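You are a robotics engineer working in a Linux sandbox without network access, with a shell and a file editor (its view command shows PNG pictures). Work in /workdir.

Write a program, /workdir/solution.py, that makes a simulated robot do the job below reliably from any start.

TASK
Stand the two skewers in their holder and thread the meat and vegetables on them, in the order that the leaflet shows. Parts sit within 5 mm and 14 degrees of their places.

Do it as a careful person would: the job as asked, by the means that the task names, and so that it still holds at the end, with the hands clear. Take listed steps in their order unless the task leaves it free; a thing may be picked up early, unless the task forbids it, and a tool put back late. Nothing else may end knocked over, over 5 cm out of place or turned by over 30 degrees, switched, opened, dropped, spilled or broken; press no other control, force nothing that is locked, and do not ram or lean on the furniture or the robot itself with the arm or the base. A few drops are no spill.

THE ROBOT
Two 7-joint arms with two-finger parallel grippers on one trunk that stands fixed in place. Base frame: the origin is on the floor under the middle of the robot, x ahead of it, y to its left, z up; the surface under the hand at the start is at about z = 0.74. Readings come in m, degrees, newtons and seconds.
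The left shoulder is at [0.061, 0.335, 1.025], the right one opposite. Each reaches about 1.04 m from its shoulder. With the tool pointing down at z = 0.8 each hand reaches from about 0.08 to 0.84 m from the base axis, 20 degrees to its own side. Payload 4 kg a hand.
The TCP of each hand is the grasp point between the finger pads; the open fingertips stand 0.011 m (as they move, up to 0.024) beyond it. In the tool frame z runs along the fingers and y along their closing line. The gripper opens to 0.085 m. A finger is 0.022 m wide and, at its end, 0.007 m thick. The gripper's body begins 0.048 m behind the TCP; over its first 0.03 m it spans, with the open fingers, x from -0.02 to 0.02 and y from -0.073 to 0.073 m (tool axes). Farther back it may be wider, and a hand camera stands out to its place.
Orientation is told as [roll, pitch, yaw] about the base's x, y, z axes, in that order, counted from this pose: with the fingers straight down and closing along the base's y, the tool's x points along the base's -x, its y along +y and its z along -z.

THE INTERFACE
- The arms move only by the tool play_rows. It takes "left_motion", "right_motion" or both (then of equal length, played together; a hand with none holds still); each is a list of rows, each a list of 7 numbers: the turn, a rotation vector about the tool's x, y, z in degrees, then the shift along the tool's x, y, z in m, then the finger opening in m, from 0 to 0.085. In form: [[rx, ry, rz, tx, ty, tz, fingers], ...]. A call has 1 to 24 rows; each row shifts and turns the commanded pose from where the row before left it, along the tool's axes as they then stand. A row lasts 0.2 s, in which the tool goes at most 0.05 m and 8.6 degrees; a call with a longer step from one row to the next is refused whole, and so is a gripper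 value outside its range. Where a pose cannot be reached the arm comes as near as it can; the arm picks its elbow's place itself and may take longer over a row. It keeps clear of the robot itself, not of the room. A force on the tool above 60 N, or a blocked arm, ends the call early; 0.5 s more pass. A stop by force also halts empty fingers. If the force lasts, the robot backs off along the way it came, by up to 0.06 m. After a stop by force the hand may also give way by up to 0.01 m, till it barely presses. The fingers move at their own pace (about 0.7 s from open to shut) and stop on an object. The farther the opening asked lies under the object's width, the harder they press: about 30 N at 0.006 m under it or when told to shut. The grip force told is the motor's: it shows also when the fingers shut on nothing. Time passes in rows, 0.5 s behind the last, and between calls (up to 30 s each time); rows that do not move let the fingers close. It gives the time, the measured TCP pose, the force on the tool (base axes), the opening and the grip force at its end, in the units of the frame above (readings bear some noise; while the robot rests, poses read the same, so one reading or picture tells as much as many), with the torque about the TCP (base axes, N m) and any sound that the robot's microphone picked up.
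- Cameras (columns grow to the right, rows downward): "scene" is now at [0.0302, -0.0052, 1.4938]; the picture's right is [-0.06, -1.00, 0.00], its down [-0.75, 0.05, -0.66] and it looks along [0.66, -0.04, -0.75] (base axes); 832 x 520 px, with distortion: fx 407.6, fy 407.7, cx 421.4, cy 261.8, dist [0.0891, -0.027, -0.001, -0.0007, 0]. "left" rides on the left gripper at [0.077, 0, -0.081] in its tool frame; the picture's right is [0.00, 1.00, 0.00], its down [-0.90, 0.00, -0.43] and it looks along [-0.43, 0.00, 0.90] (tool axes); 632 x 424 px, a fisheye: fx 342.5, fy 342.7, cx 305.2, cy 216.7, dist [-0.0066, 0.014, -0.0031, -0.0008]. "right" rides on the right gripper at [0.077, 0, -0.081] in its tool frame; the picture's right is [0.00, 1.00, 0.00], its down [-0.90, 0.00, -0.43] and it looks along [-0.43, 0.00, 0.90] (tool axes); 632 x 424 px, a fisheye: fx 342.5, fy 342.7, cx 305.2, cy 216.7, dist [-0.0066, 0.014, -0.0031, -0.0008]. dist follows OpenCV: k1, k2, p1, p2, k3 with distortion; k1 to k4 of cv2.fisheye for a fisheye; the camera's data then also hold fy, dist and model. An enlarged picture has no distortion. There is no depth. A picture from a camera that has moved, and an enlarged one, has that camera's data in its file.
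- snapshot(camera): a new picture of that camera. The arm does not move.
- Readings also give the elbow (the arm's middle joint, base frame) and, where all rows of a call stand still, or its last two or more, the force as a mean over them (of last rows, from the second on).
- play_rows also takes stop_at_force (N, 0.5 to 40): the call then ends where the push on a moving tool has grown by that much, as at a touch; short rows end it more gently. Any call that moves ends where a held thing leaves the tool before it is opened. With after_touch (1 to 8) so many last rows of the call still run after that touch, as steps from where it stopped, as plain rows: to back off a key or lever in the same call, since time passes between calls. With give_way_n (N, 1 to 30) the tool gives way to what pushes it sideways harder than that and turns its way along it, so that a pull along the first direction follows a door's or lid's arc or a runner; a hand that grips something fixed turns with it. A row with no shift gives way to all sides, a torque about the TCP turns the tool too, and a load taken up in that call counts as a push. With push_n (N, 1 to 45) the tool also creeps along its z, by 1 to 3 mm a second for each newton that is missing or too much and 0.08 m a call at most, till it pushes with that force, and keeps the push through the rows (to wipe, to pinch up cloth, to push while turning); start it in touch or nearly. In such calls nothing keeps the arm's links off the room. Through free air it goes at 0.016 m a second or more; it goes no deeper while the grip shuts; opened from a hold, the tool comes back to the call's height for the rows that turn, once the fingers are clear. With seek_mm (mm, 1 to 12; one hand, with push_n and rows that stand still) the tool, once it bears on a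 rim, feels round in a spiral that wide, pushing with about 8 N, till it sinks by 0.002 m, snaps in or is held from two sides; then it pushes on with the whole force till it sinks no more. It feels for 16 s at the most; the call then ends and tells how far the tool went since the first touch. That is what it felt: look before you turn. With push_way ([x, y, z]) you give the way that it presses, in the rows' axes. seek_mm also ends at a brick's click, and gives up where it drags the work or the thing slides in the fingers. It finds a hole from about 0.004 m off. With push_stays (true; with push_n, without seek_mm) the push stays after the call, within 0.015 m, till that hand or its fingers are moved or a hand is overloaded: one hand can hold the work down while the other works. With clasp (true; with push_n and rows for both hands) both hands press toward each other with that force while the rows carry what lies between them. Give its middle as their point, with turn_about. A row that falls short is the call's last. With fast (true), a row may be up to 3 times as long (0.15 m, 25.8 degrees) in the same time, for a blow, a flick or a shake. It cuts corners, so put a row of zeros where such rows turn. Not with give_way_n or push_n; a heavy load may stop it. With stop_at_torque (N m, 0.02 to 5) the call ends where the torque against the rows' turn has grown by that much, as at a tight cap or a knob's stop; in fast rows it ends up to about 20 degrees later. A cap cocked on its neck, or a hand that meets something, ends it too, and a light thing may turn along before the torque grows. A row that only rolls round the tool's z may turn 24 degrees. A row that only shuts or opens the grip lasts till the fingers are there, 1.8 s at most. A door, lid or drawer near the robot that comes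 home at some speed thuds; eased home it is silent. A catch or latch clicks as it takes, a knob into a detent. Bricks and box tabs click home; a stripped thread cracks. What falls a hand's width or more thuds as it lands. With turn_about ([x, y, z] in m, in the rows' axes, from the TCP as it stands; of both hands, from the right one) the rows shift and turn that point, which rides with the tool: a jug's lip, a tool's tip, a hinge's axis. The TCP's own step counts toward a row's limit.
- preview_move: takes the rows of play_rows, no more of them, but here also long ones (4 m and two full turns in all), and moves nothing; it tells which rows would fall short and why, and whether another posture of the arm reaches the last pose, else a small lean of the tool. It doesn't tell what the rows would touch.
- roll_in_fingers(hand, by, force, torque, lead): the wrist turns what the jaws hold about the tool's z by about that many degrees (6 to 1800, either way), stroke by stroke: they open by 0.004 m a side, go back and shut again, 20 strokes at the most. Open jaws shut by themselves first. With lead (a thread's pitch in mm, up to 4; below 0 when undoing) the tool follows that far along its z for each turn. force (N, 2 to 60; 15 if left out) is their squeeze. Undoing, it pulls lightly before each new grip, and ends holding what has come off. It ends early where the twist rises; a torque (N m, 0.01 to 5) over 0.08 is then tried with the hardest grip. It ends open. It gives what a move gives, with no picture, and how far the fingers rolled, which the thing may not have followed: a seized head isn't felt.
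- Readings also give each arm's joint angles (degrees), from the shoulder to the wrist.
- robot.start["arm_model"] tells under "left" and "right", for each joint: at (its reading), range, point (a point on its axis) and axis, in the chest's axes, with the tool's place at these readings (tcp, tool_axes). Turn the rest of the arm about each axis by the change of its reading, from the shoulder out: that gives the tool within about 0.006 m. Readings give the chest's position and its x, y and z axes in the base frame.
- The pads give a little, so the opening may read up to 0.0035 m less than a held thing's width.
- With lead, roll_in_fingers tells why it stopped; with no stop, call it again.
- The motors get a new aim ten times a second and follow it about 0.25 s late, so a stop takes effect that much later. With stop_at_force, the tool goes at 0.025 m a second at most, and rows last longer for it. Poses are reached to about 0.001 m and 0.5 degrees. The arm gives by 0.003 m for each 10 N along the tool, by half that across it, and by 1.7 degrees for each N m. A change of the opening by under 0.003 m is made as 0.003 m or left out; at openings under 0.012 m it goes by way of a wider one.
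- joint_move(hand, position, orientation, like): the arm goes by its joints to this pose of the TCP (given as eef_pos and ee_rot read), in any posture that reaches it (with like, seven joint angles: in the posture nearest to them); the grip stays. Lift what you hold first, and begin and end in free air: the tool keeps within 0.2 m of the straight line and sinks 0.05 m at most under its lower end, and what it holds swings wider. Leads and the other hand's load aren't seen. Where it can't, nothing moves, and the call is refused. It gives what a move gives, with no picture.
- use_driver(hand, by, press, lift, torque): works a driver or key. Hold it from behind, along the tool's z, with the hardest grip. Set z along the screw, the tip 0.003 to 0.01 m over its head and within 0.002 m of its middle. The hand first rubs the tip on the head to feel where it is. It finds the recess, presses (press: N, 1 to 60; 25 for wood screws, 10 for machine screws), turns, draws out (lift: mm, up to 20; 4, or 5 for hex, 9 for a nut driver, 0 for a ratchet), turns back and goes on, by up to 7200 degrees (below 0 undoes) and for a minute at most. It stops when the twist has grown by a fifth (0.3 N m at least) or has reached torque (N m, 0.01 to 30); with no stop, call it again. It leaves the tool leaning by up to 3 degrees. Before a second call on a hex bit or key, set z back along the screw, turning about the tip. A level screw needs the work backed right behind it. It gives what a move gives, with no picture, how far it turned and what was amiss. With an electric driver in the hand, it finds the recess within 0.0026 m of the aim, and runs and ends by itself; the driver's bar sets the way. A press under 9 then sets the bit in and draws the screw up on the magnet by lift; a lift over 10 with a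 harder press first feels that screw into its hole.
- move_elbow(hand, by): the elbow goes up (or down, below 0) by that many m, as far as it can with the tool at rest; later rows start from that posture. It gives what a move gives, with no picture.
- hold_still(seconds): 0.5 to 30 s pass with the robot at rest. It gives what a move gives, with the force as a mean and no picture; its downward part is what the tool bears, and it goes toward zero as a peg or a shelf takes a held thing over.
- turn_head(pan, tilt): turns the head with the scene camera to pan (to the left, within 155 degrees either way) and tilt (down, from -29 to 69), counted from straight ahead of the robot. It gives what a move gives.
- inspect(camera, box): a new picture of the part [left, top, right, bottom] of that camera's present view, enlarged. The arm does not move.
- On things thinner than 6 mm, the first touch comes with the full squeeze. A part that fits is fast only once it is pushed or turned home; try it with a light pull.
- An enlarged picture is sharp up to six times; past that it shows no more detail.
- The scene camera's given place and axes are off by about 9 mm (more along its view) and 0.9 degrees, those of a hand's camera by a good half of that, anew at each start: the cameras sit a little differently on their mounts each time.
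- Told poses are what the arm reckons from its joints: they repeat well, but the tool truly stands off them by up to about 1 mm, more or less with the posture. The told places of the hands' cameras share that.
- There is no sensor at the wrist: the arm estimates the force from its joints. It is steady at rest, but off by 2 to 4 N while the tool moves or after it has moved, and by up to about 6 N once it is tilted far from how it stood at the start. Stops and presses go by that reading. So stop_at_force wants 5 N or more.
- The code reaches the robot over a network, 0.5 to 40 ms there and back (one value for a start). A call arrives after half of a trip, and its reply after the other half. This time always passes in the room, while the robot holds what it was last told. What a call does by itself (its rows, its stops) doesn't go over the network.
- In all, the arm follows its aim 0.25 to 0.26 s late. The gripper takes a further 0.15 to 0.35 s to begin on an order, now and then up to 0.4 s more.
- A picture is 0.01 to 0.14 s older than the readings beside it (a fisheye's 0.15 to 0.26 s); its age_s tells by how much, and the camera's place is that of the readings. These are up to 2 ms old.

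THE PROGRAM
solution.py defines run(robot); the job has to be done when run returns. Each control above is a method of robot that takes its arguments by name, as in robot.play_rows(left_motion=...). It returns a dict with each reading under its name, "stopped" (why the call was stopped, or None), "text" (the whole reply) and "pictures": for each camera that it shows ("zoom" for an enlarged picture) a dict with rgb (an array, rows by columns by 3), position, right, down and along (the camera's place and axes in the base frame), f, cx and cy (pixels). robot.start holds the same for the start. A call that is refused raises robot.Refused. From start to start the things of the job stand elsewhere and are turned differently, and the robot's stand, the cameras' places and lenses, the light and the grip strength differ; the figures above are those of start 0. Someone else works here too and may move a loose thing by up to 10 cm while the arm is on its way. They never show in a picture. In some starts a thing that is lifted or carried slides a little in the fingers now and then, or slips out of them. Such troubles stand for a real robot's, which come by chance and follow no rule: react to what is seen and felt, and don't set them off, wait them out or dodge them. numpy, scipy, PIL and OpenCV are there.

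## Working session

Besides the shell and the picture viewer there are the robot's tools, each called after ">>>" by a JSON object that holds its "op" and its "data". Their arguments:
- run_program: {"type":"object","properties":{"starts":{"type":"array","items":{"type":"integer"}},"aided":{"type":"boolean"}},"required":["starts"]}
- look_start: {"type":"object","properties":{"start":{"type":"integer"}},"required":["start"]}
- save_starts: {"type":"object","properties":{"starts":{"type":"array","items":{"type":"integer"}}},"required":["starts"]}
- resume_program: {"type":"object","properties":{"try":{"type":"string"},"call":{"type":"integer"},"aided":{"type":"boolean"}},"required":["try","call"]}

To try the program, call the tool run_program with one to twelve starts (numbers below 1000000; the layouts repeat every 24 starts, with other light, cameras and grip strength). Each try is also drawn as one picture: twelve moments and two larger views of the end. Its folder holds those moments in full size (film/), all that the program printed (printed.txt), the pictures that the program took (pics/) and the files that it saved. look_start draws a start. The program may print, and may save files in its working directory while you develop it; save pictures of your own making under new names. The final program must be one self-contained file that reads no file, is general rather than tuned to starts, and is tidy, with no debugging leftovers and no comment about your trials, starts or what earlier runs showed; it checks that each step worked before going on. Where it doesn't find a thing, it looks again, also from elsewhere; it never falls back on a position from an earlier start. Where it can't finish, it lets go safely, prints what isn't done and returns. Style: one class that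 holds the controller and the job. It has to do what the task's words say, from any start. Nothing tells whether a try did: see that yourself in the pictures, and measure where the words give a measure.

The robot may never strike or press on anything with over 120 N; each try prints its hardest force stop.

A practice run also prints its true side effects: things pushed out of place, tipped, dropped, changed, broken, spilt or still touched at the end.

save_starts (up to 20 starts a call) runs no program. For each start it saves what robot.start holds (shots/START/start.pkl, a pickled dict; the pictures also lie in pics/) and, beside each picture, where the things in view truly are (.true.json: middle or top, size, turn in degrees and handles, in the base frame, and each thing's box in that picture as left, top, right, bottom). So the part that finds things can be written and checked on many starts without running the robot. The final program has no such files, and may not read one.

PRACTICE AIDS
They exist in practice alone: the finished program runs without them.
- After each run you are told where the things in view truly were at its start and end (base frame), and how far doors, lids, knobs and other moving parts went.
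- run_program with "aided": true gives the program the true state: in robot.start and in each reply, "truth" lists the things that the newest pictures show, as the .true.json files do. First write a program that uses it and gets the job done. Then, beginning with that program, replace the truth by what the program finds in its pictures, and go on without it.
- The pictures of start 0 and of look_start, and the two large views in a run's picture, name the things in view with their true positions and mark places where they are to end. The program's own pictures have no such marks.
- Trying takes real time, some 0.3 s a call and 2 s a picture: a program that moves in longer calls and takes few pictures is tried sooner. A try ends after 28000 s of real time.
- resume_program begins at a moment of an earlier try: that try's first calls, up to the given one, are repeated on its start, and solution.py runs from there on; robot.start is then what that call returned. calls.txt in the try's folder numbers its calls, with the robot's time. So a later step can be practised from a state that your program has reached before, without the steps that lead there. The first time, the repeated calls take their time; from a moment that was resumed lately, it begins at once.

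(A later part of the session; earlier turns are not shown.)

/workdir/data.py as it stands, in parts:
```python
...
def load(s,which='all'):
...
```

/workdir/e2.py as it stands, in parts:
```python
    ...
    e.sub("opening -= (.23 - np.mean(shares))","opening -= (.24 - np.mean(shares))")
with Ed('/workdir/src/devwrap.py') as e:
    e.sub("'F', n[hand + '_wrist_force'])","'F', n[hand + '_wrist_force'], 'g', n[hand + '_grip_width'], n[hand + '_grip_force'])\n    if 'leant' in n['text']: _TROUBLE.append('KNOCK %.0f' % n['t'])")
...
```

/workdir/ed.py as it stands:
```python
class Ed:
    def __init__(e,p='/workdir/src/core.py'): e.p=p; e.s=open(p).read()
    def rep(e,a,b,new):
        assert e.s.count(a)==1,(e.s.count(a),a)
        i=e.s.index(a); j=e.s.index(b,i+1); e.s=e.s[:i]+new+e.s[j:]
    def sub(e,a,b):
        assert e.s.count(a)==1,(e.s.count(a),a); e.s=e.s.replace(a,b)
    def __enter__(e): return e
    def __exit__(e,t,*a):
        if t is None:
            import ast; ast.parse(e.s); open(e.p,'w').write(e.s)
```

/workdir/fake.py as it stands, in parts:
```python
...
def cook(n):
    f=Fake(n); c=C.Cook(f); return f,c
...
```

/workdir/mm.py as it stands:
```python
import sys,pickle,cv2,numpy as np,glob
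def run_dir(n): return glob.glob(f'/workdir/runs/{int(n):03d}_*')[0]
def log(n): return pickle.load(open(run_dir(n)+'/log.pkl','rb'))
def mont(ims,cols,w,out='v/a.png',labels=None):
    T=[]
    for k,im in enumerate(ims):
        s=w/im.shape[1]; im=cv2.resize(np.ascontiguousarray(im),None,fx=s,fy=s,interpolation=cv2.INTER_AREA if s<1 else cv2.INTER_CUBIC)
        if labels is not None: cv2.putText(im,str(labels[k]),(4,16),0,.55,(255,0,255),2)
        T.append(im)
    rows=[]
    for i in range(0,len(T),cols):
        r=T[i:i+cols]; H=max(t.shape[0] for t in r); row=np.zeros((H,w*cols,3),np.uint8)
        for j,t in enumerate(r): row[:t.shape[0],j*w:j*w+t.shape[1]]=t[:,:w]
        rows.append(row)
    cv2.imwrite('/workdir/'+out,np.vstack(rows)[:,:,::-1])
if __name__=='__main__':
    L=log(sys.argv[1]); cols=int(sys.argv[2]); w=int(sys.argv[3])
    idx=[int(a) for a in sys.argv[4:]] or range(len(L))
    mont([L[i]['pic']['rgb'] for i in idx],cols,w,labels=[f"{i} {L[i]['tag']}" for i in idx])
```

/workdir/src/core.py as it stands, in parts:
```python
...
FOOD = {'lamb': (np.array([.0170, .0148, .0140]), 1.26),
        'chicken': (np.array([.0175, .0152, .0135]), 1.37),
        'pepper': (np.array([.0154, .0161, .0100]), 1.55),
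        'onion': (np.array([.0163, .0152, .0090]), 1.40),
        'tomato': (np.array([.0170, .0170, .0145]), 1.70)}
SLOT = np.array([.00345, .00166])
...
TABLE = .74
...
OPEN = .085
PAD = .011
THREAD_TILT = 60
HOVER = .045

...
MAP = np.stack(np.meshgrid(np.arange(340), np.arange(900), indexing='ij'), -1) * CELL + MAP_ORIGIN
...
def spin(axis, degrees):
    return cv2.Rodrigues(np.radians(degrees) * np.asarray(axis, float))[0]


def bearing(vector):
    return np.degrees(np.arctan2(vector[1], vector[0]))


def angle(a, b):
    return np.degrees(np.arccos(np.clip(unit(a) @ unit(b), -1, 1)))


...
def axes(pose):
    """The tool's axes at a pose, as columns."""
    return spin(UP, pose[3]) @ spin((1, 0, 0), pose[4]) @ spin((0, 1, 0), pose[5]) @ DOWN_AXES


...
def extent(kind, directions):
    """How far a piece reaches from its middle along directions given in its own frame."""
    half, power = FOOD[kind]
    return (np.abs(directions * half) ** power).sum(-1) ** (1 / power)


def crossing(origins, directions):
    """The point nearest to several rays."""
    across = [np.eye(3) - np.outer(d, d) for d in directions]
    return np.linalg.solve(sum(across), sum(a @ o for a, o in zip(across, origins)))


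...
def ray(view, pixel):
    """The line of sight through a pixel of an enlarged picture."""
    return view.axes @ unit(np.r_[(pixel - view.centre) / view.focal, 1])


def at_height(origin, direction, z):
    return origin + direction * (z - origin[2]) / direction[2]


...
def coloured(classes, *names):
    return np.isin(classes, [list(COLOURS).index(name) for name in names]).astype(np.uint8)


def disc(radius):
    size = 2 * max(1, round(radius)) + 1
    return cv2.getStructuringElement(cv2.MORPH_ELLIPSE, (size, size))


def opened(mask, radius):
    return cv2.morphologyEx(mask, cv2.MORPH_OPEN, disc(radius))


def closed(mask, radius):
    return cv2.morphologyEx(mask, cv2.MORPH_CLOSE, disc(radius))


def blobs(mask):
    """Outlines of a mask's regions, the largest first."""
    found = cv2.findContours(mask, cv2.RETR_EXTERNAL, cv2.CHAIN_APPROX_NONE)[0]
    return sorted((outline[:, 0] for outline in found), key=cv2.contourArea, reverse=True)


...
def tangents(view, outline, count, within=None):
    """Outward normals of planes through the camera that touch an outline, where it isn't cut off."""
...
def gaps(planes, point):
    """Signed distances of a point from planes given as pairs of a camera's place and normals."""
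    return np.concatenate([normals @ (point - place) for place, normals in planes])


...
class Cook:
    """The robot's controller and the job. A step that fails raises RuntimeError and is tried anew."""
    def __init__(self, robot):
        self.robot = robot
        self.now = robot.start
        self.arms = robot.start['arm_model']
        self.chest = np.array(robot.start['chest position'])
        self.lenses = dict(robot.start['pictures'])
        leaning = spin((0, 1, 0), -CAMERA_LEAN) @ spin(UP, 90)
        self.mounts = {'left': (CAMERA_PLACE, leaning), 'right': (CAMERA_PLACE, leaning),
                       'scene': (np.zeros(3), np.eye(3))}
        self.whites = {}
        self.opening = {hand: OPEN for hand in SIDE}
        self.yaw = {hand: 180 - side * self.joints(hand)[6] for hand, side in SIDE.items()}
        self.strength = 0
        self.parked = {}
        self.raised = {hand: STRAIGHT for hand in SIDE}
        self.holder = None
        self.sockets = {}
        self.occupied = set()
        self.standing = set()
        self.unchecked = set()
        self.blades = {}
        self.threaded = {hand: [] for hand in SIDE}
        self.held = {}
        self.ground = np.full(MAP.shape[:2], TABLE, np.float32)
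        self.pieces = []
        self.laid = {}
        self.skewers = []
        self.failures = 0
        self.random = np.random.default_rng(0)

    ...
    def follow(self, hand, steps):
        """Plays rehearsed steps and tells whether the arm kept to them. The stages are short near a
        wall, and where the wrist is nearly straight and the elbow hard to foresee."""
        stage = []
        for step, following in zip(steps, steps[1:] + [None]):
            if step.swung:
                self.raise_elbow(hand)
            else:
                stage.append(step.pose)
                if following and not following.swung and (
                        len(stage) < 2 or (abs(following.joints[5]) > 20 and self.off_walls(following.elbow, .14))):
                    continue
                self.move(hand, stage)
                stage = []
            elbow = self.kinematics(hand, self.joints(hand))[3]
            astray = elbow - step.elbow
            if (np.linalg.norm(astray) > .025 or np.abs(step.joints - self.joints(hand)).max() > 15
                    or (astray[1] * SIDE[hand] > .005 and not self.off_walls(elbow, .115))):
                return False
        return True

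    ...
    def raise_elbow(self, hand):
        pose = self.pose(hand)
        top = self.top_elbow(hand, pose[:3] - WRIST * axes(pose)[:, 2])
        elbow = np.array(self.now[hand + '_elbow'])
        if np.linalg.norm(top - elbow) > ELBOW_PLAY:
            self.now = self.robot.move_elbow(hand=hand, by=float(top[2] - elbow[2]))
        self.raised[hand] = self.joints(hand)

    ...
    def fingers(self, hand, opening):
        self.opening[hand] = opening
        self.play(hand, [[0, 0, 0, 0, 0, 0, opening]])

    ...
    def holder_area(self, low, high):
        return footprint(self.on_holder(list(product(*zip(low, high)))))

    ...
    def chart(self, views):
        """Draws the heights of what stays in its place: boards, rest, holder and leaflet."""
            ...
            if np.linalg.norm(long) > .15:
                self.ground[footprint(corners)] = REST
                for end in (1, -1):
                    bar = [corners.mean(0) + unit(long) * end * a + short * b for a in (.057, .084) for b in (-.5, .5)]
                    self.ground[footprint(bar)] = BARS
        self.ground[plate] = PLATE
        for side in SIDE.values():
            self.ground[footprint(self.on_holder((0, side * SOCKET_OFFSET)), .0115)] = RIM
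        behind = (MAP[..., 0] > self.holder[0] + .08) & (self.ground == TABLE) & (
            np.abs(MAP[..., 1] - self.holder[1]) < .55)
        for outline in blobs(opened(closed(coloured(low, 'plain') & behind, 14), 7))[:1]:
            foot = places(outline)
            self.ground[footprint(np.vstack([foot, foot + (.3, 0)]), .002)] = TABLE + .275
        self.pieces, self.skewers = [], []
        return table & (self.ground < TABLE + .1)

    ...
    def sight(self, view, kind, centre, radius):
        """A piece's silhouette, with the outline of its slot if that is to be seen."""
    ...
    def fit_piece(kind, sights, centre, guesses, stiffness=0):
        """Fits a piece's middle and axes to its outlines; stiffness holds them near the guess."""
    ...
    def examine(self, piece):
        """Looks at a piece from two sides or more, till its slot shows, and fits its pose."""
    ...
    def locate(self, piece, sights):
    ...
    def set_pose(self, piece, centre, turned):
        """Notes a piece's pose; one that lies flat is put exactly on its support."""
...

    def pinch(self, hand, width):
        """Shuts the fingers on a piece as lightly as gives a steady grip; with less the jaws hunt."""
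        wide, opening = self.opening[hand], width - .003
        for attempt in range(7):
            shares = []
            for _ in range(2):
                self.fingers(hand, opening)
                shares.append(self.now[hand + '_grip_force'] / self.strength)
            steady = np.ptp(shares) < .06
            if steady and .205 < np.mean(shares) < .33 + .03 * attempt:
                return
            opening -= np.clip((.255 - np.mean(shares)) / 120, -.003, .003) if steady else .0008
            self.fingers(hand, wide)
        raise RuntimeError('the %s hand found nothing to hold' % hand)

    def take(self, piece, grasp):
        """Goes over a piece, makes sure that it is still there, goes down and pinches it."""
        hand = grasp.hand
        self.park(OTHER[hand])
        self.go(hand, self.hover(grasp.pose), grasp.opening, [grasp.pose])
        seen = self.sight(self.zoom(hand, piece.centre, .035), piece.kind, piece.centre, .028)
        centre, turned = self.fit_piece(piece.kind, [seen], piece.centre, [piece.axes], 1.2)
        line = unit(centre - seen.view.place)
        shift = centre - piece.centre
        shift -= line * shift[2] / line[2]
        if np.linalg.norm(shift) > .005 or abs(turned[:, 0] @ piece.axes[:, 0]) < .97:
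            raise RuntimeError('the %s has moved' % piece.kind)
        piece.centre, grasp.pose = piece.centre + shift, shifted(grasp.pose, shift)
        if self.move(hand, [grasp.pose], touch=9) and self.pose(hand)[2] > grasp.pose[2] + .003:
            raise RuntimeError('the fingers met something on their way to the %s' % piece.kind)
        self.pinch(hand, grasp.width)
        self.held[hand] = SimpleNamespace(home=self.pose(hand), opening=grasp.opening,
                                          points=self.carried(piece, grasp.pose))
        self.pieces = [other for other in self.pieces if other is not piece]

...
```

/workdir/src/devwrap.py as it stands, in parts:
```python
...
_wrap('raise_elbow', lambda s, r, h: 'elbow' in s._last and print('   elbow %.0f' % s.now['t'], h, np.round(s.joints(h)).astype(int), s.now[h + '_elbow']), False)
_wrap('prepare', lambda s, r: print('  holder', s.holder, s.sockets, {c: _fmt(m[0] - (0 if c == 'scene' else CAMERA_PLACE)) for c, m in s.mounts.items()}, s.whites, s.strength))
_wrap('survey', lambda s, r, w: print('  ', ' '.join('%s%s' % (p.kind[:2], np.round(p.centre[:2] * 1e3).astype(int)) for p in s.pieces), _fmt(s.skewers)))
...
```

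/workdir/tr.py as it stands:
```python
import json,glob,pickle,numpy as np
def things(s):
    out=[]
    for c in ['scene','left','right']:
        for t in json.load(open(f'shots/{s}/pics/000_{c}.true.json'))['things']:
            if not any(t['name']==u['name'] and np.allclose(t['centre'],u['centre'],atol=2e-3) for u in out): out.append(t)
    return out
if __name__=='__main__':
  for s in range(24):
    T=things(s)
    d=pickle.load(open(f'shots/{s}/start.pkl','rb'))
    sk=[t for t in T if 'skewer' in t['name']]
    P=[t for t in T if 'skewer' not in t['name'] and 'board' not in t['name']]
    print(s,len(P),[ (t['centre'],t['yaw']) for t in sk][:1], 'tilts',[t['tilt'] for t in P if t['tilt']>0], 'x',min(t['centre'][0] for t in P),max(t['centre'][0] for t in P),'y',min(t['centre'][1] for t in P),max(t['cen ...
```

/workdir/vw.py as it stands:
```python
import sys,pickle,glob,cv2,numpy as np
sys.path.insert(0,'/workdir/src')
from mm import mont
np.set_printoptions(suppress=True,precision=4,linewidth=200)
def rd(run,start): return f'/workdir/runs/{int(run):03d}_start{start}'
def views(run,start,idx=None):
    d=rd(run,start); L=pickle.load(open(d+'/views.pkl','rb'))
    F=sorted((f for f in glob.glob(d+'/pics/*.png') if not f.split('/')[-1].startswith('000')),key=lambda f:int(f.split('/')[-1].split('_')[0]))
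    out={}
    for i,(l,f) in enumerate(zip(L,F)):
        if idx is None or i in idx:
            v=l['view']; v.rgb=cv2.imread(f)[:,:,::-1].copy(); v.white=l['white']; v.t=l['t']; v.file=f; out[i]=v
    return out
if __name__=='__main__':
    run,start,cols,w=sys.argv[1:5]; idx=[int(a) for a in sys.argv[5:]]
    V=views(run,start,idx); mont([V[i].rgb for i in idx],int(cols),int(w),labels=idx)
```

View /workdir/v/a.png

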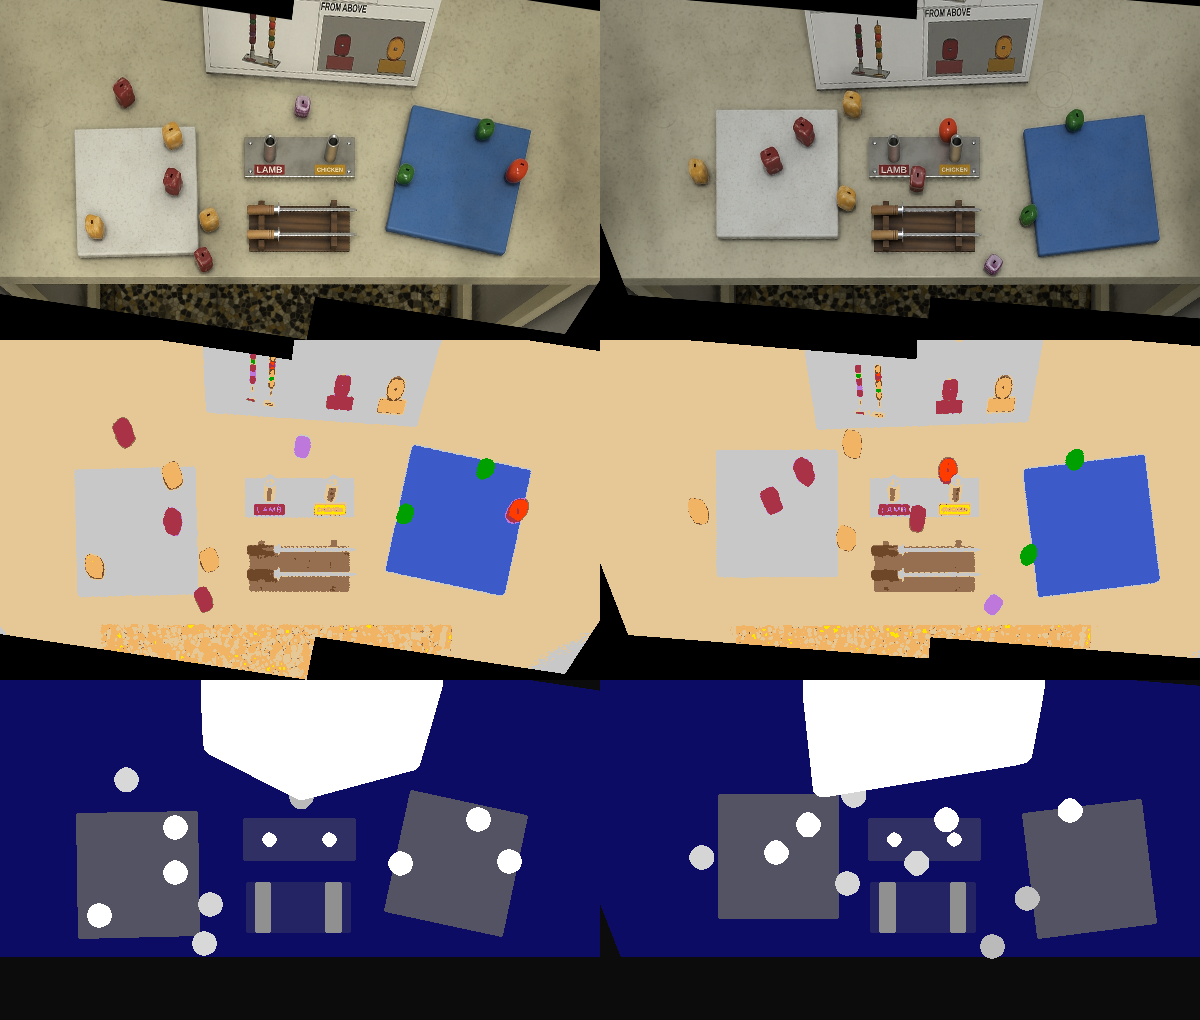

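```bash
cd /workdir && cat > e1.py <<'EOF'
from ed import Ed
with Ed() as e:
    e.sub("""        behind = (MAP[..., 0] > self.holder[0] + .08) & (self.ground == TABLE) & (
            np.abs(MAP[..., 1] - self.holder[1]) < .55)
        for outline in blobs(opened(closed(coloured(low, 'plain') & behind, 14), 7))[:1]:
""","""        behind = self.holder_area((.08, -.55), (.4, .55)) & (cv2.dilate(self.ground, disc(9)) == TABLE)
        for outline in blobs(opened(closed(opened(coloured(low, 'plain') & behind, 3), 14), 7))[:1]:
""")
    e.rep("    def pinch(self","    def take(self",'''    def pinch(self, hand, width):
        """Shuts the fingers on a piece gently, yet firmly enough that the jaws don't hunt."""
        for under in (.0055, .009, .0125):
            forces = []
            for _ in range(2):
                self.fingers(hand, width - under)
                forces.append(self.now[hand + '_grip_force'])
                if forces[-1] < PINCH:
                    break
            if min(forces) >= PINCH:
                return
        raise RuntimeError('the %s hand found nothing to hold' % hand)

''')
    e.sub("PAD = .011\n","PAD = .011\nPINCH = 6\n")
    e.sub("""        self.strength = 0
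""","")
    e.sub("""            self.raise_elbow(hand)
            for _ in range(2):
                self.fingers(hand, 0)
            self.strength = max(self.strength, self.now[hand + '_grip_force'])
            self.fingers(hand, OPEN)
""","""            self.raise_elbow(hand)
""")
with Ed('src/devwrap.py') as e:
    e.sub(", s.whites, s.strength))",", s.whites))")
EOF
python3 e1.py; cat > t8.py <<'EOF'
from vw import *
from fake import *
import sys,re
run=int(sys.argv[1])
for start in map(int,sys.argv[2:]):
    L=open(rd(run,start)+'/out.txt').read().split('\n'); prs=[]
    for i,l in enumerate(L):
        if '> survey' in l:
            p=[int(x.split()[1]) for x in L[i:i+200] if x.startswith('   pic') and 'scene' in x][:2]; prs.append(p)
    prs=prs[::4]; V=views(run,start,sum(prs,[])); f,c=cook(start%24)
    st=pickle.load(open(rd(run,start)+'/states.pkl','rb')); d=pickle.loads(st[1]); c.holder=d['holder']; c.whites=d['whites']; out=[]
    for p in prs:
        c.chart([V[i] for i in p]); m=c.ground>1; P=C.MAP[m]
        out.append('%d[%d,%d]'%(P[:,0].min()*1e3,P[:,1].min()*1e3,P[:,1].max()*1e3) if m.any() else 'NONE')
    print(start,*out,flush=True)
EOF
(python3 t8.py 18 1 7 11 12 13 14 15 16 19 20 22 23 > v/o1.txt &  python3 t8.py 17 0 2 3 4 5 6 8 9 10 17 18 21 > v/o2.txt; wait); cat v/o1.txt v/o2.txt
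```

```text
1 858[-288,190] 858[-288,188] 858[-288,188] 858[-288,188] 858[-288,188] 858[-288,188] 858[-288,188] 858[-288,188] 858[-288,188] 858[-288,190] 858[-288,188] 858[-288,188]
7 856[-530,-40] 856[-530,-40] 856[-530,-40] 856[-530,-40] 856[-530,-40] 856[-530,-40] 856[-530,-40] 856[-530,-40] 856[-530,-40]
11 856[-298,166] 856[-298,166] 856[-298,166] 856[-298,166] 856[-298,166] 856[-298,166]
12 858[-402,79] 858[-402,79] 858[-402,79] 858[-402,79] 858[-402,79]
13 832[-256,212] 834[-256,212] 836[-256,212] 846[-256,212] 850[-256,212]
14 850[-320,160] 850[-320,160] 850[-320,160] 850[-320,160] 850[-320,160] 850[-320,160]
15 862[-354,122] 862[-354,122] 862[-354,122] 862[-354,122] 862[-354,122] 862[-354,122]
16 864[-384,93] 864[-384,93] 864[-384,93] 864[-384,93] 864[-384,93] 864[-384,93] 864[-384,93]
19 846[-318,156] 846[-318,156] 846[-318,156] 846[-318,156] 846[-318,156] 846[-318,156] 846[-318,156]
20 880[-306,164] 880[-306,164] 880[-306,164] 880[-306,164] 880[-306,164]
22 862[-408,67] 864[-408,67] 862[-408,67] 864[-408,67] 862[-408,67] 862[-408,67] 862[-408,67] 862[-408,67]
23 868[-432,34] 868[-432,34] 868[-432,34] 868[-432,34] 868[-432,34] 868[-432,34] 868[-432,34]
0 846[-266,216] 846[-266,216] 848[-266,216] 852[-266,216] 848[-266,216] 852[-266,216] 852[-266,216]
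2 796[-540,-20] 796[-540,-20] 796[-540,-20] 796[-540,-20] 796[-540,-20] 796[-540,-20]
3 862[-282,196] 862[-282,198] 860[-282,198] 862[-282,198] 862[-282,198] 862[-282,198]
4 862[-374,93] 862[-374,93] 862[-374,93] 862[-374,93] 862[-374,93] 862[-374,93]
5 842[-238,240] 842[-238,240] 842[-238,240] 842[-238,240] 842[-238,240] 842[-238,240]
6 812[-231,269] 812[-234,269] 812[-234,269] 812[-234,269] 812[-234,269] 812[-231,269]
8 858[-372,107] 858[-372,107] 858[-372,107] 858[-372,107] 858[-372,107]
9 858[-386,93] 858[-386,93] 858[-386,93] 858[-386,93] 858[-386,93] 858[-386,93]
10 836[-498,-12] 836[-498,-14] 836[-498,-12] 838[-498,-12] 838[-498,-12] 838[-498,-14]
17 872[-424,36] 870[-424,38] 872[-424,40] 872[-424,34] 872[-424,36] 872[-424,34] 872[-424,34] 870[-424,34]
18 862[-221,252] 862[-221,252] 862[-221,252] 862[-221,252] 862[-221,252] 862[-221,252]
21 848[-458,26] 848[-458,26] 848[-458,26] 848[-458,26] 848[-458,26] 848[-458,26]
```

```bash
cd /workdir && awk '/^9[0-9][0-9]\/.*examine.*tomato/{p=1} p' runs/018_start7/out.txt | grep -v "   pic\|   elbow\|   mv\|fingers\|!!\|strayed\|survey\|  la\[\|plan_move\|untwist\|recover" | cut -c1-210 | head -70
```

```text
999/1307 > examine {kind=tomato centre=[812.4 -646.0 754.5]}
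   {kind=tomato centre=[812.7 -645.1 754.7] flat=False tilt=46 yaw=138} TRUE [0.814, -0.645, 0.756] err [-1.3 -0.1 -1.3] yaw -42.0 tilt 134
  1322 -> ({hand=right pose=[803.6 -636.6 776.1|91 -23 45] width=0.0358 hold=0.0008 put_tilt=45 cost=12.2099}, [603.7 -346.9 781.4|237 0 45])
1006/1322 > take {kind=tomato centre=[812.7 -645.1 754.7] flat=False tilt=46 yaw=138} {hand=right pose=[803.6 -636.6 776.1|91 -23 45] width=0.0358 hold=0.0008 put_tilt=45 cost=12.2099}
1049/1359 > put right [603.7 -346.9 781.4|237 0 45]
1076/1384 > examine {kind=tomato centre=[614.0 -347.5 754.5]}
   {kind=tomato centre=[612.3 -346.2 756.3] flat=False tilt=39 yaw=118} TRUE [0.614, -0.347, 0.755] err [-1.7 0.8 1.3] yaw 110.0 tilt 143
  1395 -> ({hand=right pose=[612.3 -346.1 768.6|196 1 0] width=0.0349 hold=0.0110 put_tilt=38.7369 cost=0.5333}, [648.6 -447.5 778.6|275 0 39])
1085/1395 > take {kind=tomato centre=[612.3 -346.2 756.3] flat=False tilt=39 yaw=118} {hand=right pose=[612.3 -346.1 768.6|196 1 0] width=0.0349 hold=0.0110 put_tilt=38.7369 cost=0.5333}
1110/1420 > put right [648.6 -447.5 778.6|275 0 39]
1124/1440 > examine {kind=tomato centre=[650.1 -440.1 766.5]}
   {kind=tomato centre=[645.3 -439.2 765.7] flat=False tilt=10 yaw=9} TRUE [0.648, -0.438, 0.767] err [-2.7 -1.2 -1.3] yaw -172.0 tilt 180
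  1448 -> ({hand=right pose=[642.2 -440.3 780.0|205 1 15] width=0.0349 hold=0.0087 put_tilt=24.8999 cost=0.3953}, [650.7 -434.9 781.3|60 0 25])
1130/1448 > take {kind=tomato centre=[645.3 -439.2 765.7] flat=False tilt=10 yaw=9} {hand=right pose=[642.2 -440.3 780.0|205 1 15] width=0.0349 hold=0.0087 put_tilt=24.8999 cost=0.3953}
1152/1472 > put right [650.7 -434.9 781.3|60 0 25]
1167/1488 > examine {kind=tomato centre=[648.7 -446.5 766.5]}
   {kind=tomato centre=[646.8 -446.8 765.4] flat=False tilt=10 yaw=41} TRUE [0.647, -0.444, 0.766] err [-0.2 -2.8 -0.6] yaw 44.0 tilt 180
  1498 -> ({hand=right pose=[648.1 -449.7 779.7|296 1 15] width=0.0349 hold=0.0088 put_tilt=24.8824 cost=0.1708}, [627.4 -434.1 781.2|95 0 25])
1174/1498 > take {kind=tomato centre=[646.8 -446.8 765.4] flat=False tilt=10 yaw=41} {hand=right pose=[648.1 -449.7 779.7|296 1 15] width=0.0349 hold=0.0088 put_tilt=24.8824 cost=0.1708}
1200/1525 > put right [627.4 -434.1 781.2|95 0 25]
1216/1544 > examine {kind=tomato centre=[632.3 -445.3 766.5]}
   {kind=tomato centre=[630.4 -445.8 766.8] flat=False tilt=9 yaw=7} TRUE [0.629, -0.443, 0.767] err [1.4 -2.8 -0.2] yaw -158.0 tilt 180
  1554 -> ({hand=right pose=[633.0 -447.8 781.3|306 -4 15] width=0.0358 hold=0.0085 put_tilt=23.4853 cost=0.3590}, [662.6 -460.8 781.5|190 0 23])
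1224/1554 > take {kind=tomato centre=[630.4 -445.8 766.8] flat=False tilt=9 yaw=7} {hand=right pose=[633.0 -447.8 781.3|306 -4 15] width=0.0358 hold=0.0085 put_tilt=23.4853 cost=0.3590}
1258/1595 > put right [662.6 -460.8 781.5|190 0 23]
1270/1613 > examine {kind=tomato centre=[672.9 -462.2 766.5]}
   {kind=tomato centre=[668.6 -456.1 767.7] flat=False tilt=15 yaw=92} TRUE [0.672, -0.459, 0.767] err [-3.4 2.9 0.7] yaw 85.0 tilt 180
  1624 -> ({hand=right pose=[670.0 -459.2 782.0|317 5 15] width=0.0361 hold=0.0085 put_tilt=0.5986 cost=0.5048}, [627.9 -440.2 782.4|90 0 1])
1276/1624 > take {kind=tomato centre=[668.6 -456.1 767.7] flat=False tilt=15 yaw=92} {hand=right pose=[670.0 -459.2 782.0|317 5 15] width=0.0361 hold=0.0085 put_tilt=0.5986 cost=0.5048}
TROUBLE the tomato has moved
1292/1639 > examine {kind=tomato centre=[672.9 -462.1 766.5]}
   {kind=tomato centre=[668.7 -455.9 768.0] flat=False tilt=16 yaw=82} TRUE [0.672, -0.459, 0.767] err [-3.3 3.1 1.0] yaw 85.0 tilt 180
  1652 -> ({hand=right pose=[666.0 -453.9 781.4|127 -4 15] width=0.0361 hold=0.0095 put_tilt=30.9543 cost=0.8833}, [627.9 -446.4 779.7|270 0 31])
1300/1652 > take {kind=tomato centre=[668.7 -455.9 768.0] flat=False tilt=16 yaw=82} {hand=right pose=[666.0 -453.9 781.4|127 -4 15] width=0.0361 hold=0.0095 put_tilt=30.9543 cost=0.8833}
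TROUBLE the tomato has moved
1310/1663 > examine {kind=tomato centre=[673.0 -462.0 766.5]}
   {kind=tomato centre=[671.3 -463.7 766.6] flat=False tilt=16 yaw=75} TRUE [0.672, -0.459, 0.767] err [-0.7 -4.7 -0.4] yaw 85.0 tilt 180
  1673 -> ({hand=right pose=[673.0 -462.0 781.8|135 9 0] width=0.0358 hold=0.0079 put_tilt=-13.2472 cost=1.0980}, [587.0 -436.0 782.7|285 0 -13])
1316/1673 > take {kind=tomato centre=[671.3 -463.7 766.6] flat=False tilt=16 yaw=75} {hand=right pose=[673.0 -462.0 781.8|135 9 0] width=0.0358 hold=0.0079 put_tilt=-13.2472 cost=1.0980}
TROUBLE the tomato has moved
1325/1684 > examine {kind=tomato centre=[673.1 -462.1 766.5]}
   {kind=tomato centre=[668.9 -456.0 767.6] flat=False tilt=16 yaw=85} TRUE [0.672, -0.459, 0.767] err [-3.1 3.0 0.6] yaw 85.0 tilt 180
  1693 -> ({hand=right pose=[670.1 -459.0 779.8|296 1 15] width=0.0358 hold=0.0106 put_tilt=-0.7900 cost=0.8297}, [587.8 -459.7 780.3|100 0 -1])
1332/1693 > take {kind=tomato centre=[668.9 -456.0 767.6] flat=False tilt=16 yaw=85} {hand=right pose=[670.1 -459.0 779.8|296 1 15] width=0.0358 hold=0.0106 put_tilt=-0.7900 cost=0.8297}
1358/1720 > put right [587.8 -459.7 780.3|100 0 -1]
1374/1739 > examine {kind=tomato centre=[587.0 -454.1 766.5]}
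   {kind=tomato centre=[583.8 -447.8 767.1] flat=False tilt=14 yaw=74} TRUE [0.585, -0.452, 0.767] err [-1.2 4.2 0.1] yaw -109.0 tilt 180
  1750 -> ({hand=right pose=[578.2 -444.7 783.0|134 -7 30] width=0.0358 hold=0.0064 put_tilt=42.6042 cost=0.7900}, [581.8 -432.2 782.0|130 0 43])
1382/1750 > take {kind=tomato centre=[583.8 -447.8 767.1] flat=False tilt=14 yaw=74} {hand=right pose=[578.2 -444.7 783.0|134 -7 30] width=0.0358 hold=0.0064 put_tilt=42.6042 cost=0.7900}
TROUBLE the tomato has moved
1392/1762 > examine {kind=tomato centre=[586.7 -454.0 766.5]}
   {kind=tomato centre=[585.5 -455.2 769.0] flat=False tilt=14 yaw=72} TRUE [0.585, -0.452, 0.767] err [0.5 -3.2 2.0] yaw -109.0 tilt 180
  1776 -> ({hand=right pose=[584.0 -449.2 780.1|103 -1 30] width=0.0358 hold=0.0105 put_tilt=15.7430 cost=0.4207}, [587.0 -462.5 780.0|255 0 16])
1401/1776 > take {kind=tomato centre=[585.5 -455.2 769.0] flat=False tilt=14 yaw=72} {hand=right pose=[584.0 -449.2 780.1|103 -1 30] width=0.0358 hold=0.0105 put_tilt=15.7430 cost=0.4207}
1429/1804 > put right [587.0 -462.5 780.0|255 0 16]
1448/1830 > examine {kind=tomato centre=[587.4 -466.6 766.5]}
   {kind=tomato centre=[586.9 -466.5 765.2] flat=False tilt=11 yaw=40} TRUE [0.587, -0.464, 0.767] err [-0.1 -2.5 -1.8] yaw 42.0 tilt 180
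  1845 -> ({hand=right pose=[589.2 -472.3 780.4|295 1 30] width=0.0349 hold=0.0071 put_tilt=40.9279 cost=0.6905}, [603.4 -431.8 781.4|120 0 41])
1458/1845 > take {kind=tomato centre=[586.9 -466.5 765.2] flat=False tilt=11 yaw=40} {hand=right pose=[589.2 -472.3 780.4|295 1 30] width=0.0349 hold=0.0071 put_tilt=40.9279 cost=0.6905}
1484/1873 > put right [603.4 -431.8 781.4|120 0 41]
1513/1909 > examine {kind=tomato centre=[612.7 -443.7 766.5]}
   {kind=tomato centre=[612.1 -444.4 766.1] flat=False tilt=12 yaw=38} TRUE [0.611, -0.442, 0.767] err [1.1 -2.4 -0.9] yaw -133.0 tilt 180
  1921 -> ({hand=right pose=[611.5 -444.5 778.7|99 -3 0] width=0.0358 hold=0.0106 put_tilt=-11.3889 cost=0.8137}, [606.3 -437.6 780.1|310 0 -11])
1523/1921 > take {kind=tomato centre=[612.1 -444.4 766.1] flat=False tilt=12 yaw=38} {hand=right pose=[611.5 -444.5 778.7|99 -3 0] width=0.0358 hold=0.0106 put_tilt=-11.3889 cost=0.8137}
1555/1955 > put right [606.3 -437.6 780.1|310 0 -11]
Not done: not threaded: {'left': ('lamb',), 'right': ('tomato', 'chicken')}
```

```bash
cd /workdir && awk '/^1124.*examine.*tomato/{p=1} p' runs/018_start7/out.txt | grep "   pic.*right" | head -14 | awk '{printf "%s ",$2}'; cat > t9.py <<'EOF'
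from vw import *
from fake import *
import sys
run,start,kind=int(sys.argv[1]),int(sys.argv[2]),sys.argv[3]; c0=np.array(eval(sys.argv[4])); idx=[int(a) for a in sys.argv[5:]]
V=views(run,start,idx); f,c=cook(start%24)
st=pickle.load(open(rd(run,start)+'/states.pkl','rb')); d=pickle.loads(st[1]); c.holder=d['holder']; c.whites=d['whites']
ims=[]
for i in idx:
    v=V[i]; im=v.rgb.copy()
    try:
        s=c.sight(v,kind,c0,.031); cv2.polylines(im,[s.outline],True,(0,255,0),1)
        if s.slot is not None: cv2.polylines(im,[s.slot],True,(0,255,255),1)
    except RuntimeError as e: print(i,e)
    ims.append(im)
mont(ims,len(ims) if len(ims)<4 else 3,420,labels=idx)
EOF
```

```text
177 178 179 182 183 184 187 188 189 192 193 194 197 198 
```

```bash
cd /workdir && python3 t9.py 18 7 tomato "[.672,-.459,.767]" 192 193 194 197 198 199
```

```text
(no output)
```

View /workdir/v/a.png

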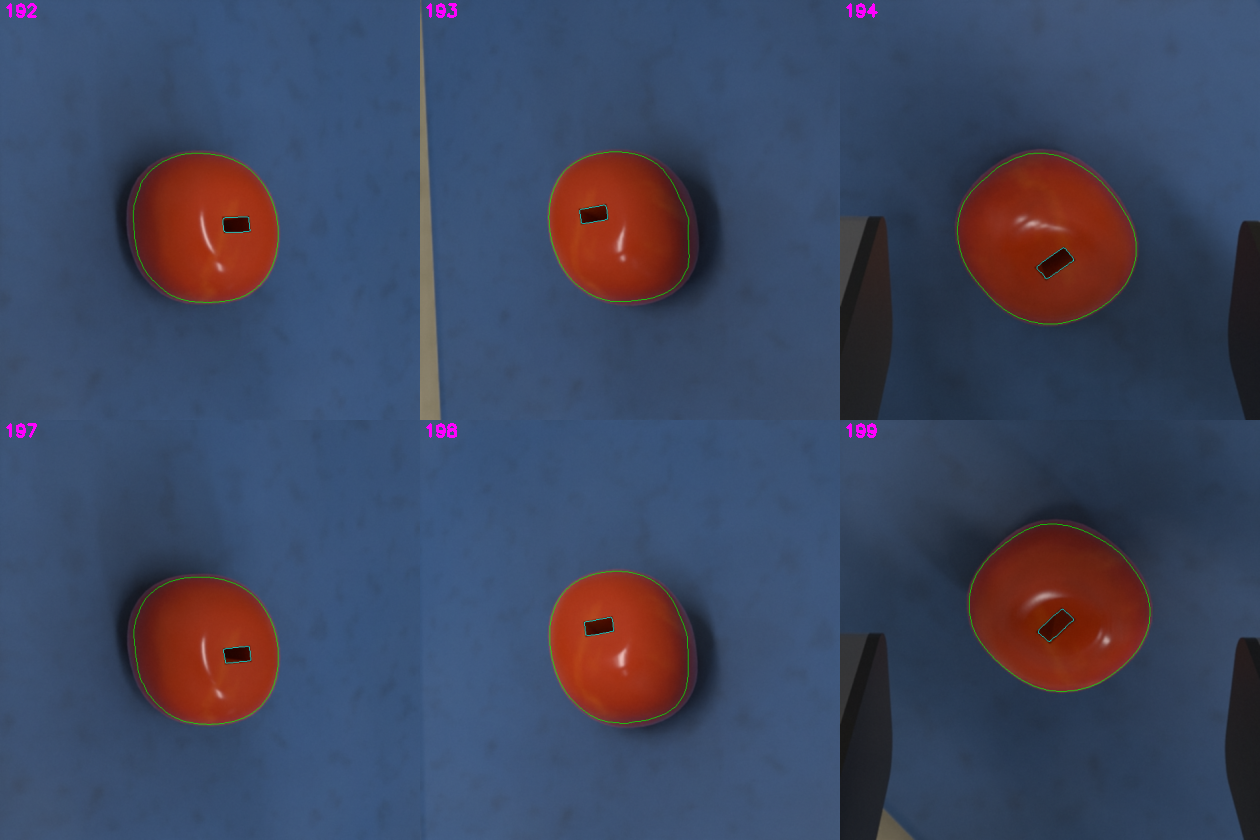

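```bash
cd /workdir && cat > t10.py <<'EOF'
from vw import *
from fake import *
import sys
from types import SimpleNamespace as NS
run,start,kind=int(sys.argv[1]),int(sys.argv[2]),sys.argv[3]; c0=np.array(eval(sys.argv[4])); idx=[int(a) for a in sys.argv[5:]]
V=views(run,start,idx); f,c=cook(start%24)
st=pickle.load(open(rd(run,start)+'/states.pkl','rb')); d=pickle.loads(st[1]); c.holder=d['holder']; c.whites=d['whites']
S=[c.sight(V[i],kind,c0,.031) for i in idx]
O=[s.view.place for s in S]
print('slot',C.crossing(O,[C.ray(s.view,s.slot.mean(0)) for s in S]),'body',C.crossing(O,[C.ray(s.view,(s.outline.min(0)+s.outline.max(0))/2) for s in S]))
for s in S: print(s.view.place, C.at_height(s.view.place,C.ray(s.view,s.slot.mean(0)),.781))
c.ground[:]=C.BOARD
p=NS(kind=kind,centre=c0,axes=None); c.locate(p,S[:2]); print(p.centre,C.angle(p.axes[:,2],C.UP),C.bearing(p.axes[:,0]))
for a in (85,40):
  ce,tu=c.fit_piece(kind,S[:2],c0,[C.spin(C.UP,a)]); print(ce,C.angle(tu[:,2],C.UP),C.bearing(tu[:,0]))
EOF
python3 t10.py 18 7 tomato "[.672,-.459,.767]" 192 193 197 198 194 199; grep "holder" runs/018_start7/out.txt | head -1 | cut -c1-400
```

```text
slot [ 0.671 -0.46   0.781] body [ 0.671 -0.46   0.769]
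[ 0.673 -0.377  0.936] [ 0.67  -0.46   0.781]
[ 0.617 -0.527  0.937] [ 0.671 -0.46   0.781]
[ 0.698 -0.38   0.937] [ 0.67  -0.46   0.781]
[ 0.601 -0.509  0.937] [ 0.67  -0.46   0.781]
[ 0.623 -0.44   0.928] [ 0.672 -0.46   0.781]
[ 0.688 -0.496  0.928] [ 0.67  -0.46   0.781]
[ 0.669 -0.456  0.768] 15.353427736592176 92.07934685164759
[ 0.669 -0.456  0.768] 16.120720253009907 82.75968131163881
[ 0.673 -0.462  0.765] 12.032008117538957 68.11857203317173
  holder [ 0.7191 -0.2001 -0.2879] {'left': array([ 0.7194, -0.1404]), 'right': array([ 0.7188, -0.2598])} {'left': '[0.8 -1.0 -8.1]', 'right': '[-4.4 -3.2 -5.5]', 'scene': '[-4.7 0.4 6.6]'} {'scene': array([-0.1054, -0.0371]), 'left': array([ 0.0222, -0.0497]), 'right': array([ 0.0363, -0.0598])} 30.4
```

```bash
cd /workdir && cat > ex.py <<'EOF'
"""Offline regression of examine(): re-fits all logged examinations."""
from vw import *
from fake import *
import sys,re
from types import SimpleNamespace as NS
def events(run,start):
    L=open(rd(run,start)+'/out.txt').read().split('\n'); out=[]; sv=None
    for i,l in enumerate(L):
        if '> survey' in l: sv=[int(x.split()[1]) for x in L[i:i+200] if x.startswith('   pic') and 'scene' in x][:2]
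        m=re.match(r'\d+/\d+ > examine \{kind=(\w+) centre=\[([^\]]*)\]',l)
        if m:
            pics=[]
            for x in L[i+1:]:
                if x.startswith('   pic'): pics.append(int(x.split()[1]))
                if 'TROUBLE' in x or re.match(r'\d+/\d+ >',x): break
                t=re.search(r'flat=.*TRUE \[([^\]]*)\].* yaw (\S+) tilt (\S+)',x)
                if t: out.append(NS(kind=m[1],c0=np.array(m[2].split(),float)/1e3,pics=pics,true=np.array(eval(t[1])),yaw=float(t[2]),tilt=float(t[3]),sv=sv,old=x)); break
    return out
def one(a):
    run,start=a; E=events(run,start); f,c=cook(start%24)
    st=pickle.load(open(rd(run,start)+'/states.pkl','rb')); d=pickle.loads(st[1]); c.holder=d['holder']; c.whites=d['whites']
    V=views(run,start,set(sum([e.pics for e in E],[]))|set(E[0].sv)); c.chart([V[i] for i in E[0].sv]); R=[]
    for e in E:
        p=NS(kind=e.kind,centre=e.c0,axes=None); raw={}
        sp=c.set_pose
        def spy(piece,ce,tu): raw.update(ce=ce,tu=tu); C.Cook.set_pose(c,piece,ce,tu)
        c.set_pose=spy
        try: c.locate(p,[c.sight(V[i],e.kind,e.c0,.031) for i in e.pics])
        except RuntimeError as x: print(run,start,e.pics,x); continue
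        tt=min(e.tilt,180-e.tilt); R.append((run,start,e.kind,e.pics,tt,C.angle(raw['tu'][:,2],C.UP),p.flat,(raw['ce']-e.true)*1e3,(p.centre-e.true)*1e3,(C.bearing(p.axes[:,0])-e.yaw+90)%180-90))
        for i in e.pics: V[i].classes=None
    return R
if __name__=='__main__':
    from multiprocessing import Pool
    jobs=[(int(r[:3]),int(r.split('start')[1])) for r in sorted(os.listdir('runs')) if r[:3] in sys.argv[1].split(',')]
    R=sum(Pool(2).map(one,jobs,1),[]); pickle.dump(R,open('v/ex.pkl','wb'))
    for k in C.FOOD:
        F=[r for r in R if r[2]==k and r[4]<3]; t=np.array([r[5] for r in F]); e=np.array([np.linalg.norm(r[7][:2]) for r in F]); z=np.array([r[7][2] for r in F])
        N=[r for r in R if r[2]==k and r[4]>=3]
        print(k,len(F),'tilt med %.1f p95 %.1f max %.1f'%(np.median(t),np.percentile(t,95),t.max()),'xy med %.1f max %.1f'%(np.median(e),e.max()),'z %.1f..%.1f'%(z.min(),z.max()),'notflat',sum(not r[6] for r in F),'yaw max %.1f'%max(abs(r[9]) for r in F if r[6]),'| tilted',len(N),'tilt err max %.0f'%max([abs(r[5]-r[4]) for r in N]+[0]),'pos max %.1f'%max([np.linalg.norm(r[8]) for r in N]+[0]),'called flat',[r[4] for r in N if r[6]])
EOF
export OMP_NUM_THREADS=1 OPENBLAS_NUM_THREADS=1; time python3 ex.py 017,018
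```

```text
lamb 124 tilt med 0.7 p95 1.4 max 2.5 xy med 0.8 max 1.9 z -1.1..1.6 notflat 0 yaw max 1.7 | tilted 15 tilt err max 3 pos max 2.1 called flat []
chicken 154 tilt med 1.2 p95 3.0 max 5.2 xy med 0.9 max 2.9 z -2.1..1.9 notflat 0 yaw max 3.5 | tilted 17 tilt err max 9 pos max 1.7 called flat []
pepper 92 tilt med 0.9 p95 2.3 max 4.0 xy med 0.9 max 1.9 z -0.9..3.0 notflat 0 yaw max 2.8 | tilted 9 tilt err max 2 pos max 1.8 called flat []
onion 68 tilt med 0.9 p95 2.0 max 2.7 xy med 0.8 max 2.1 z -1.0..1.8 notflat 0 yaw max 1.8 | tilted 3 tilt err max 1 pos max 2.2 called flat []
tomato 49 tilt med 0.6 p95 15.6 max 16.4 xy med 1.1 max 4.8 z -1.8..2.0 notflat 11 yaw max 9.6 | tilted 2 tilt err max 2 pos max 2.2 called flat []
real	1m5.013s
user	1m57.306s
sys	0m4.241s
```

```bash
cd /workdir && cat > e1.py <<'EOF'
from ed import Ed
with Ed() as e:
    e.rep("    def fit_piece(kind","    def examine(self, piece)",'''    def fit_piece(kind, sights, centre, guesses, stiffness=0):
        """Fits a piece's middle and axes to its outlines, which may all fall a little short;
        stiffness holds them near the guess."""
        sides = [(s.view.place, tangents(s.view, s.outline, 32, s.within)) for s in sights]
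        slots = [(s.view.place, tangents(s.view, s.slot, 16)) for s in sights if s.slot is not None]
        normals = np.vstack([plane for _, plane in sides])

        def misses(change, guess):
            middle, turned, short = centre + change[:3] / 1000, guess @ spin(change[3:6], 3), change[6]
            errors = [(gaps(sides, middle) + extent(kind, normals @ turned) - short / 1000) / .0006,
                      change[:6] * stiffness, [short]]
            for place, planes in slots:
                mouth = middle + turned[:, 2] * FOOD[kind][0][2] * np.sign((place - middle) @ turned[:, 2])
                errors.append((planes @ (mouth - place) + np.abs(planes @ turned[:, :2]) @ SLOT) / .0002)
            return np.concatenate(errors)

        fits = [(least_squares(misses, np.zeros(7), args=(guess,), loss='cauchy', max_nfev=60), guess)
                for guess in guesses]
        fit, guess = min(fits, key=lambda pair: pair[0].cost)
        turned = guess @ spin(fit.x[3:6], 3)
        return centre + fit.x[:3] / 1000, turned * (1, -1, -1) if turned[2, 2] < 0 else turned

''')
EOF
python3 e1.py; export OMP_NUM_THREADS=1 OPENBLAS_NUM_THREADS=1; time python3 ex.py 017,018
```

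```text
lamb 124 tilt med 0.7 p95 1.5 max 2.5 xy med 0.7 max 1.9 z -1.1..1.6 notflat 0 yaw max 1.7 | tilted 15 tilt err max 1 pos max 2.2 called flat []
chicken 154 tilt med 1.1 p95 3.0 max 3.8 xy med 0.9 max 2.7 z -2.2..2.0 notflat 0 yaw max 2.6 | tilted 17 tilt err max 3 pos max 2.4 called flat []
pepper 92 tilt med 1.0 p95 2.2 max 4.0 xy med 0.9 max 1.9 z -0.9..3.0 notflat 0 yaw max 2.8 | tilted 9 tilt err max 2 pos max 1.6 called flat []
onion 68 tilt med 1.0 p95 2.5 max 2.7 xy med 0.8 max 2.1 z -1.0..1.9 notflat 0 yaw max 2.1 | tilted 3 tilt err max 1 pos max 2.2 called flat []
tomato 49 tilt med 0.6 p95 1.5 max 1.9 xy med 0.9 max 2.3 z -1.4..2.3 notflat 0 yaw max 14.1 | tilted 2 tilt err max 0 pos max 1.9 called flat []
real	1m6.380s
user	2m2.298s
sys	0m4.348s
```

```bash
cd /workdir && python3 - <<'EOF'
import pickle,numpy as np
R=pickle.load(open('v/ex.pkl','rb'))
for r in R:
    if r[2]=='tomato' and r[6] and abs(r[9])>2: print(r[0],r[1],r[3],round(r[5],1),r[7].round(1),round(r[9],1))
EOF
```

```text
17 10 [149, 150] 0.2 [-0.5 -0.3  0.2] -2.7
17 5 [154, 155] 0.7 [-1.3 -0.5  1.4] -2.7
17 9 [148, 149] 0.4 [ 0.  -0.8  0.9] -3.4
18 12 [139, 140] 0.2 [ 0.1 -0.2  0.4] -7.6
18 13 [134, 135] 0.2 [-0.6 -0.4  1.9] -2.1
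18 22 [183, 184] 0.9 [-1.2  0.7  1.5] 5.1
18 7 [177, 178] 1.6 [-0.8  0.2 -0.5] -4.8
18 7 [182, 183] 1.9 [-1.6 -0.7  1. ] -5.9
18 7 [192, 193] 1.3 [-1.6 -0.7  1. ] -4.2
18 7 [197, 198] 1.4 [-1.7 -0.6  0.9] -14.1
18 7 [202, 203] 1.2 [-2.2 -0.7  1.4] 4.0
18 7 [207, 208] 1.2 [-1.7 -0.8  0.9] -4.0
18 7 [212, 213] 0.0 [-0.4  0.2  0.9] -11.4
18 7 [217, 218] 0.6 [-0.6  0.8  2.3] 2.4
18 7 [222, 223] 0.3 [-1.7 -0.1  0.2] -9.3
```

```bash
cd /workdir && cat > gp.py <<'EOF'
import re,sys,glob,collections,numpy as np
D=collections.defaultdict(list)
for f in sorted(sum([glob.glob(f'runs/{r}_*/out.txt') for r in sys.argv[1].split(',')],[])):
    L=open(f).read().split('\n')
    for i,l in enumerate(L):
        m=re.search(r'> take \{kind=(\w+).*flat=True.*width=(\S+)',l)
        if m:
            w=float(m[2]); seq=[]
            for x in L[i+1:]:
                if re.match(r'\d+/\d+ >',x) or 'slot' in x: break
                g=re.match(r'   fingers . \((\S+)\) (\S+) (\S+)',x)
                if g and float(g[1])<w: D[m[1],round(w*1e3,1)].append(((w-float(g[1]))*1e3,(w-float(g[2]))*1e3,float(g[3])))
for k in sorted(D):
    a=np.array(D[k])
    if len(a)<8: continue
    print(k,len(a),' | '.join('u%.1f n%d give %.1f F %.1f (%.1f-%.1f)'%(u,len(b),np.median(b[:,1]),np.median(b[:,2]),b[:,2].min(),b[:,2].max()) for u in np.arange(2.5,13,.5) for b in [a[np.abs(a[:,0]-u)<.25]] if len(b)>2))
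EOF
python3 gp.py 017,018
```

```text
('chicken', 30.4) 242 u2.5 n4 give 0.9 F 4.0 (1.4-5.8) | u3.0 n182 give 0.7 F 5.1 (2.2-9.9) | u3.5 n44 give 0.8 F 6.5 (3.3-8.0) | u4.0 n12 give 0.9 F 5.6 (4.6-8.0)
('chicken', 35.0) 98 u3.0 n52 give -1.3 F 11.7 (7.1-13.9)
('lamb', 29.6) 254 u2.5 n12 give 0.8 F 4.5 (3.4-7.0) | u3.0 n178 give 0.7 F 5.2 (3.0-11.1) | u3.5 n40 give 0.8 F 7.0 (3.7-11.1) | u4.0 n18 give 1.1 F 6.9 (5.1-9.0)
('lamb', 34.0) 104 u2.5 n12 give 0.4 F 4.8 (3.4-7.6) | u3.0 n72 give 0.5 F 6.1 (4.1-10.3) | u3.5 n6 give 0.9 F 7.6 (6.5-7.9)
('onion', 30.4) 70 u2.5 n4 give 0.4 F 5.8 (4.1-7.4) | u3.0 n56 give 0.5 F 5.4 (3.3-8.8) | u3.5 n8 give 0.9 F 6.6 (5.1-8.0)
('onion', 32.6) 44 u2.5 n4 give 0.9 F 7.2 (5.2-9.6) | u3.0 n34 give 0.6 F 6.6 (3.8-13.3)
('pepper', 30.8) 90 u3.0 n66 give 0.8 F 5.3 (2.9-9.3) | u3.5 n10 give 1.1 F 7.2 (5.1-7.7) | u4.0 n4 give 1.3 F 7.6 (7.3-7.9)
('pepper', 32.2) 152 u2.5 n6 give 0.4 F 4.6 (4.0-4.9) | u3.0 n116 give 0.6 F 5.7 (3.1-14.0) | u3.5 n14 give 0.5 F 7.5 (5.0-10.1)
('pepper', 32.4) 8 u3.0 n6 give 0.7 F 5.7 (3.6-7.8)
('tomato', 34.0) 136 u3.0 n72 give 0.8 F 4.2 (0.0-11.5) | u3.5 n28 give 0.9 F 5.3 (4.1-7.4) | u4.0 n18 give 1.4 F 5.1 (1.3-6.9) | u4.5 n6 give 1.2 F 6.5 (5.5-7.5) | u5.5 n6 give 3.6 F 3.2 (2.8-8.1) | u6.5 n4 give 4.0 F 6.4 (4.6-7.6)
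('tomato', 35.8) 14 
```

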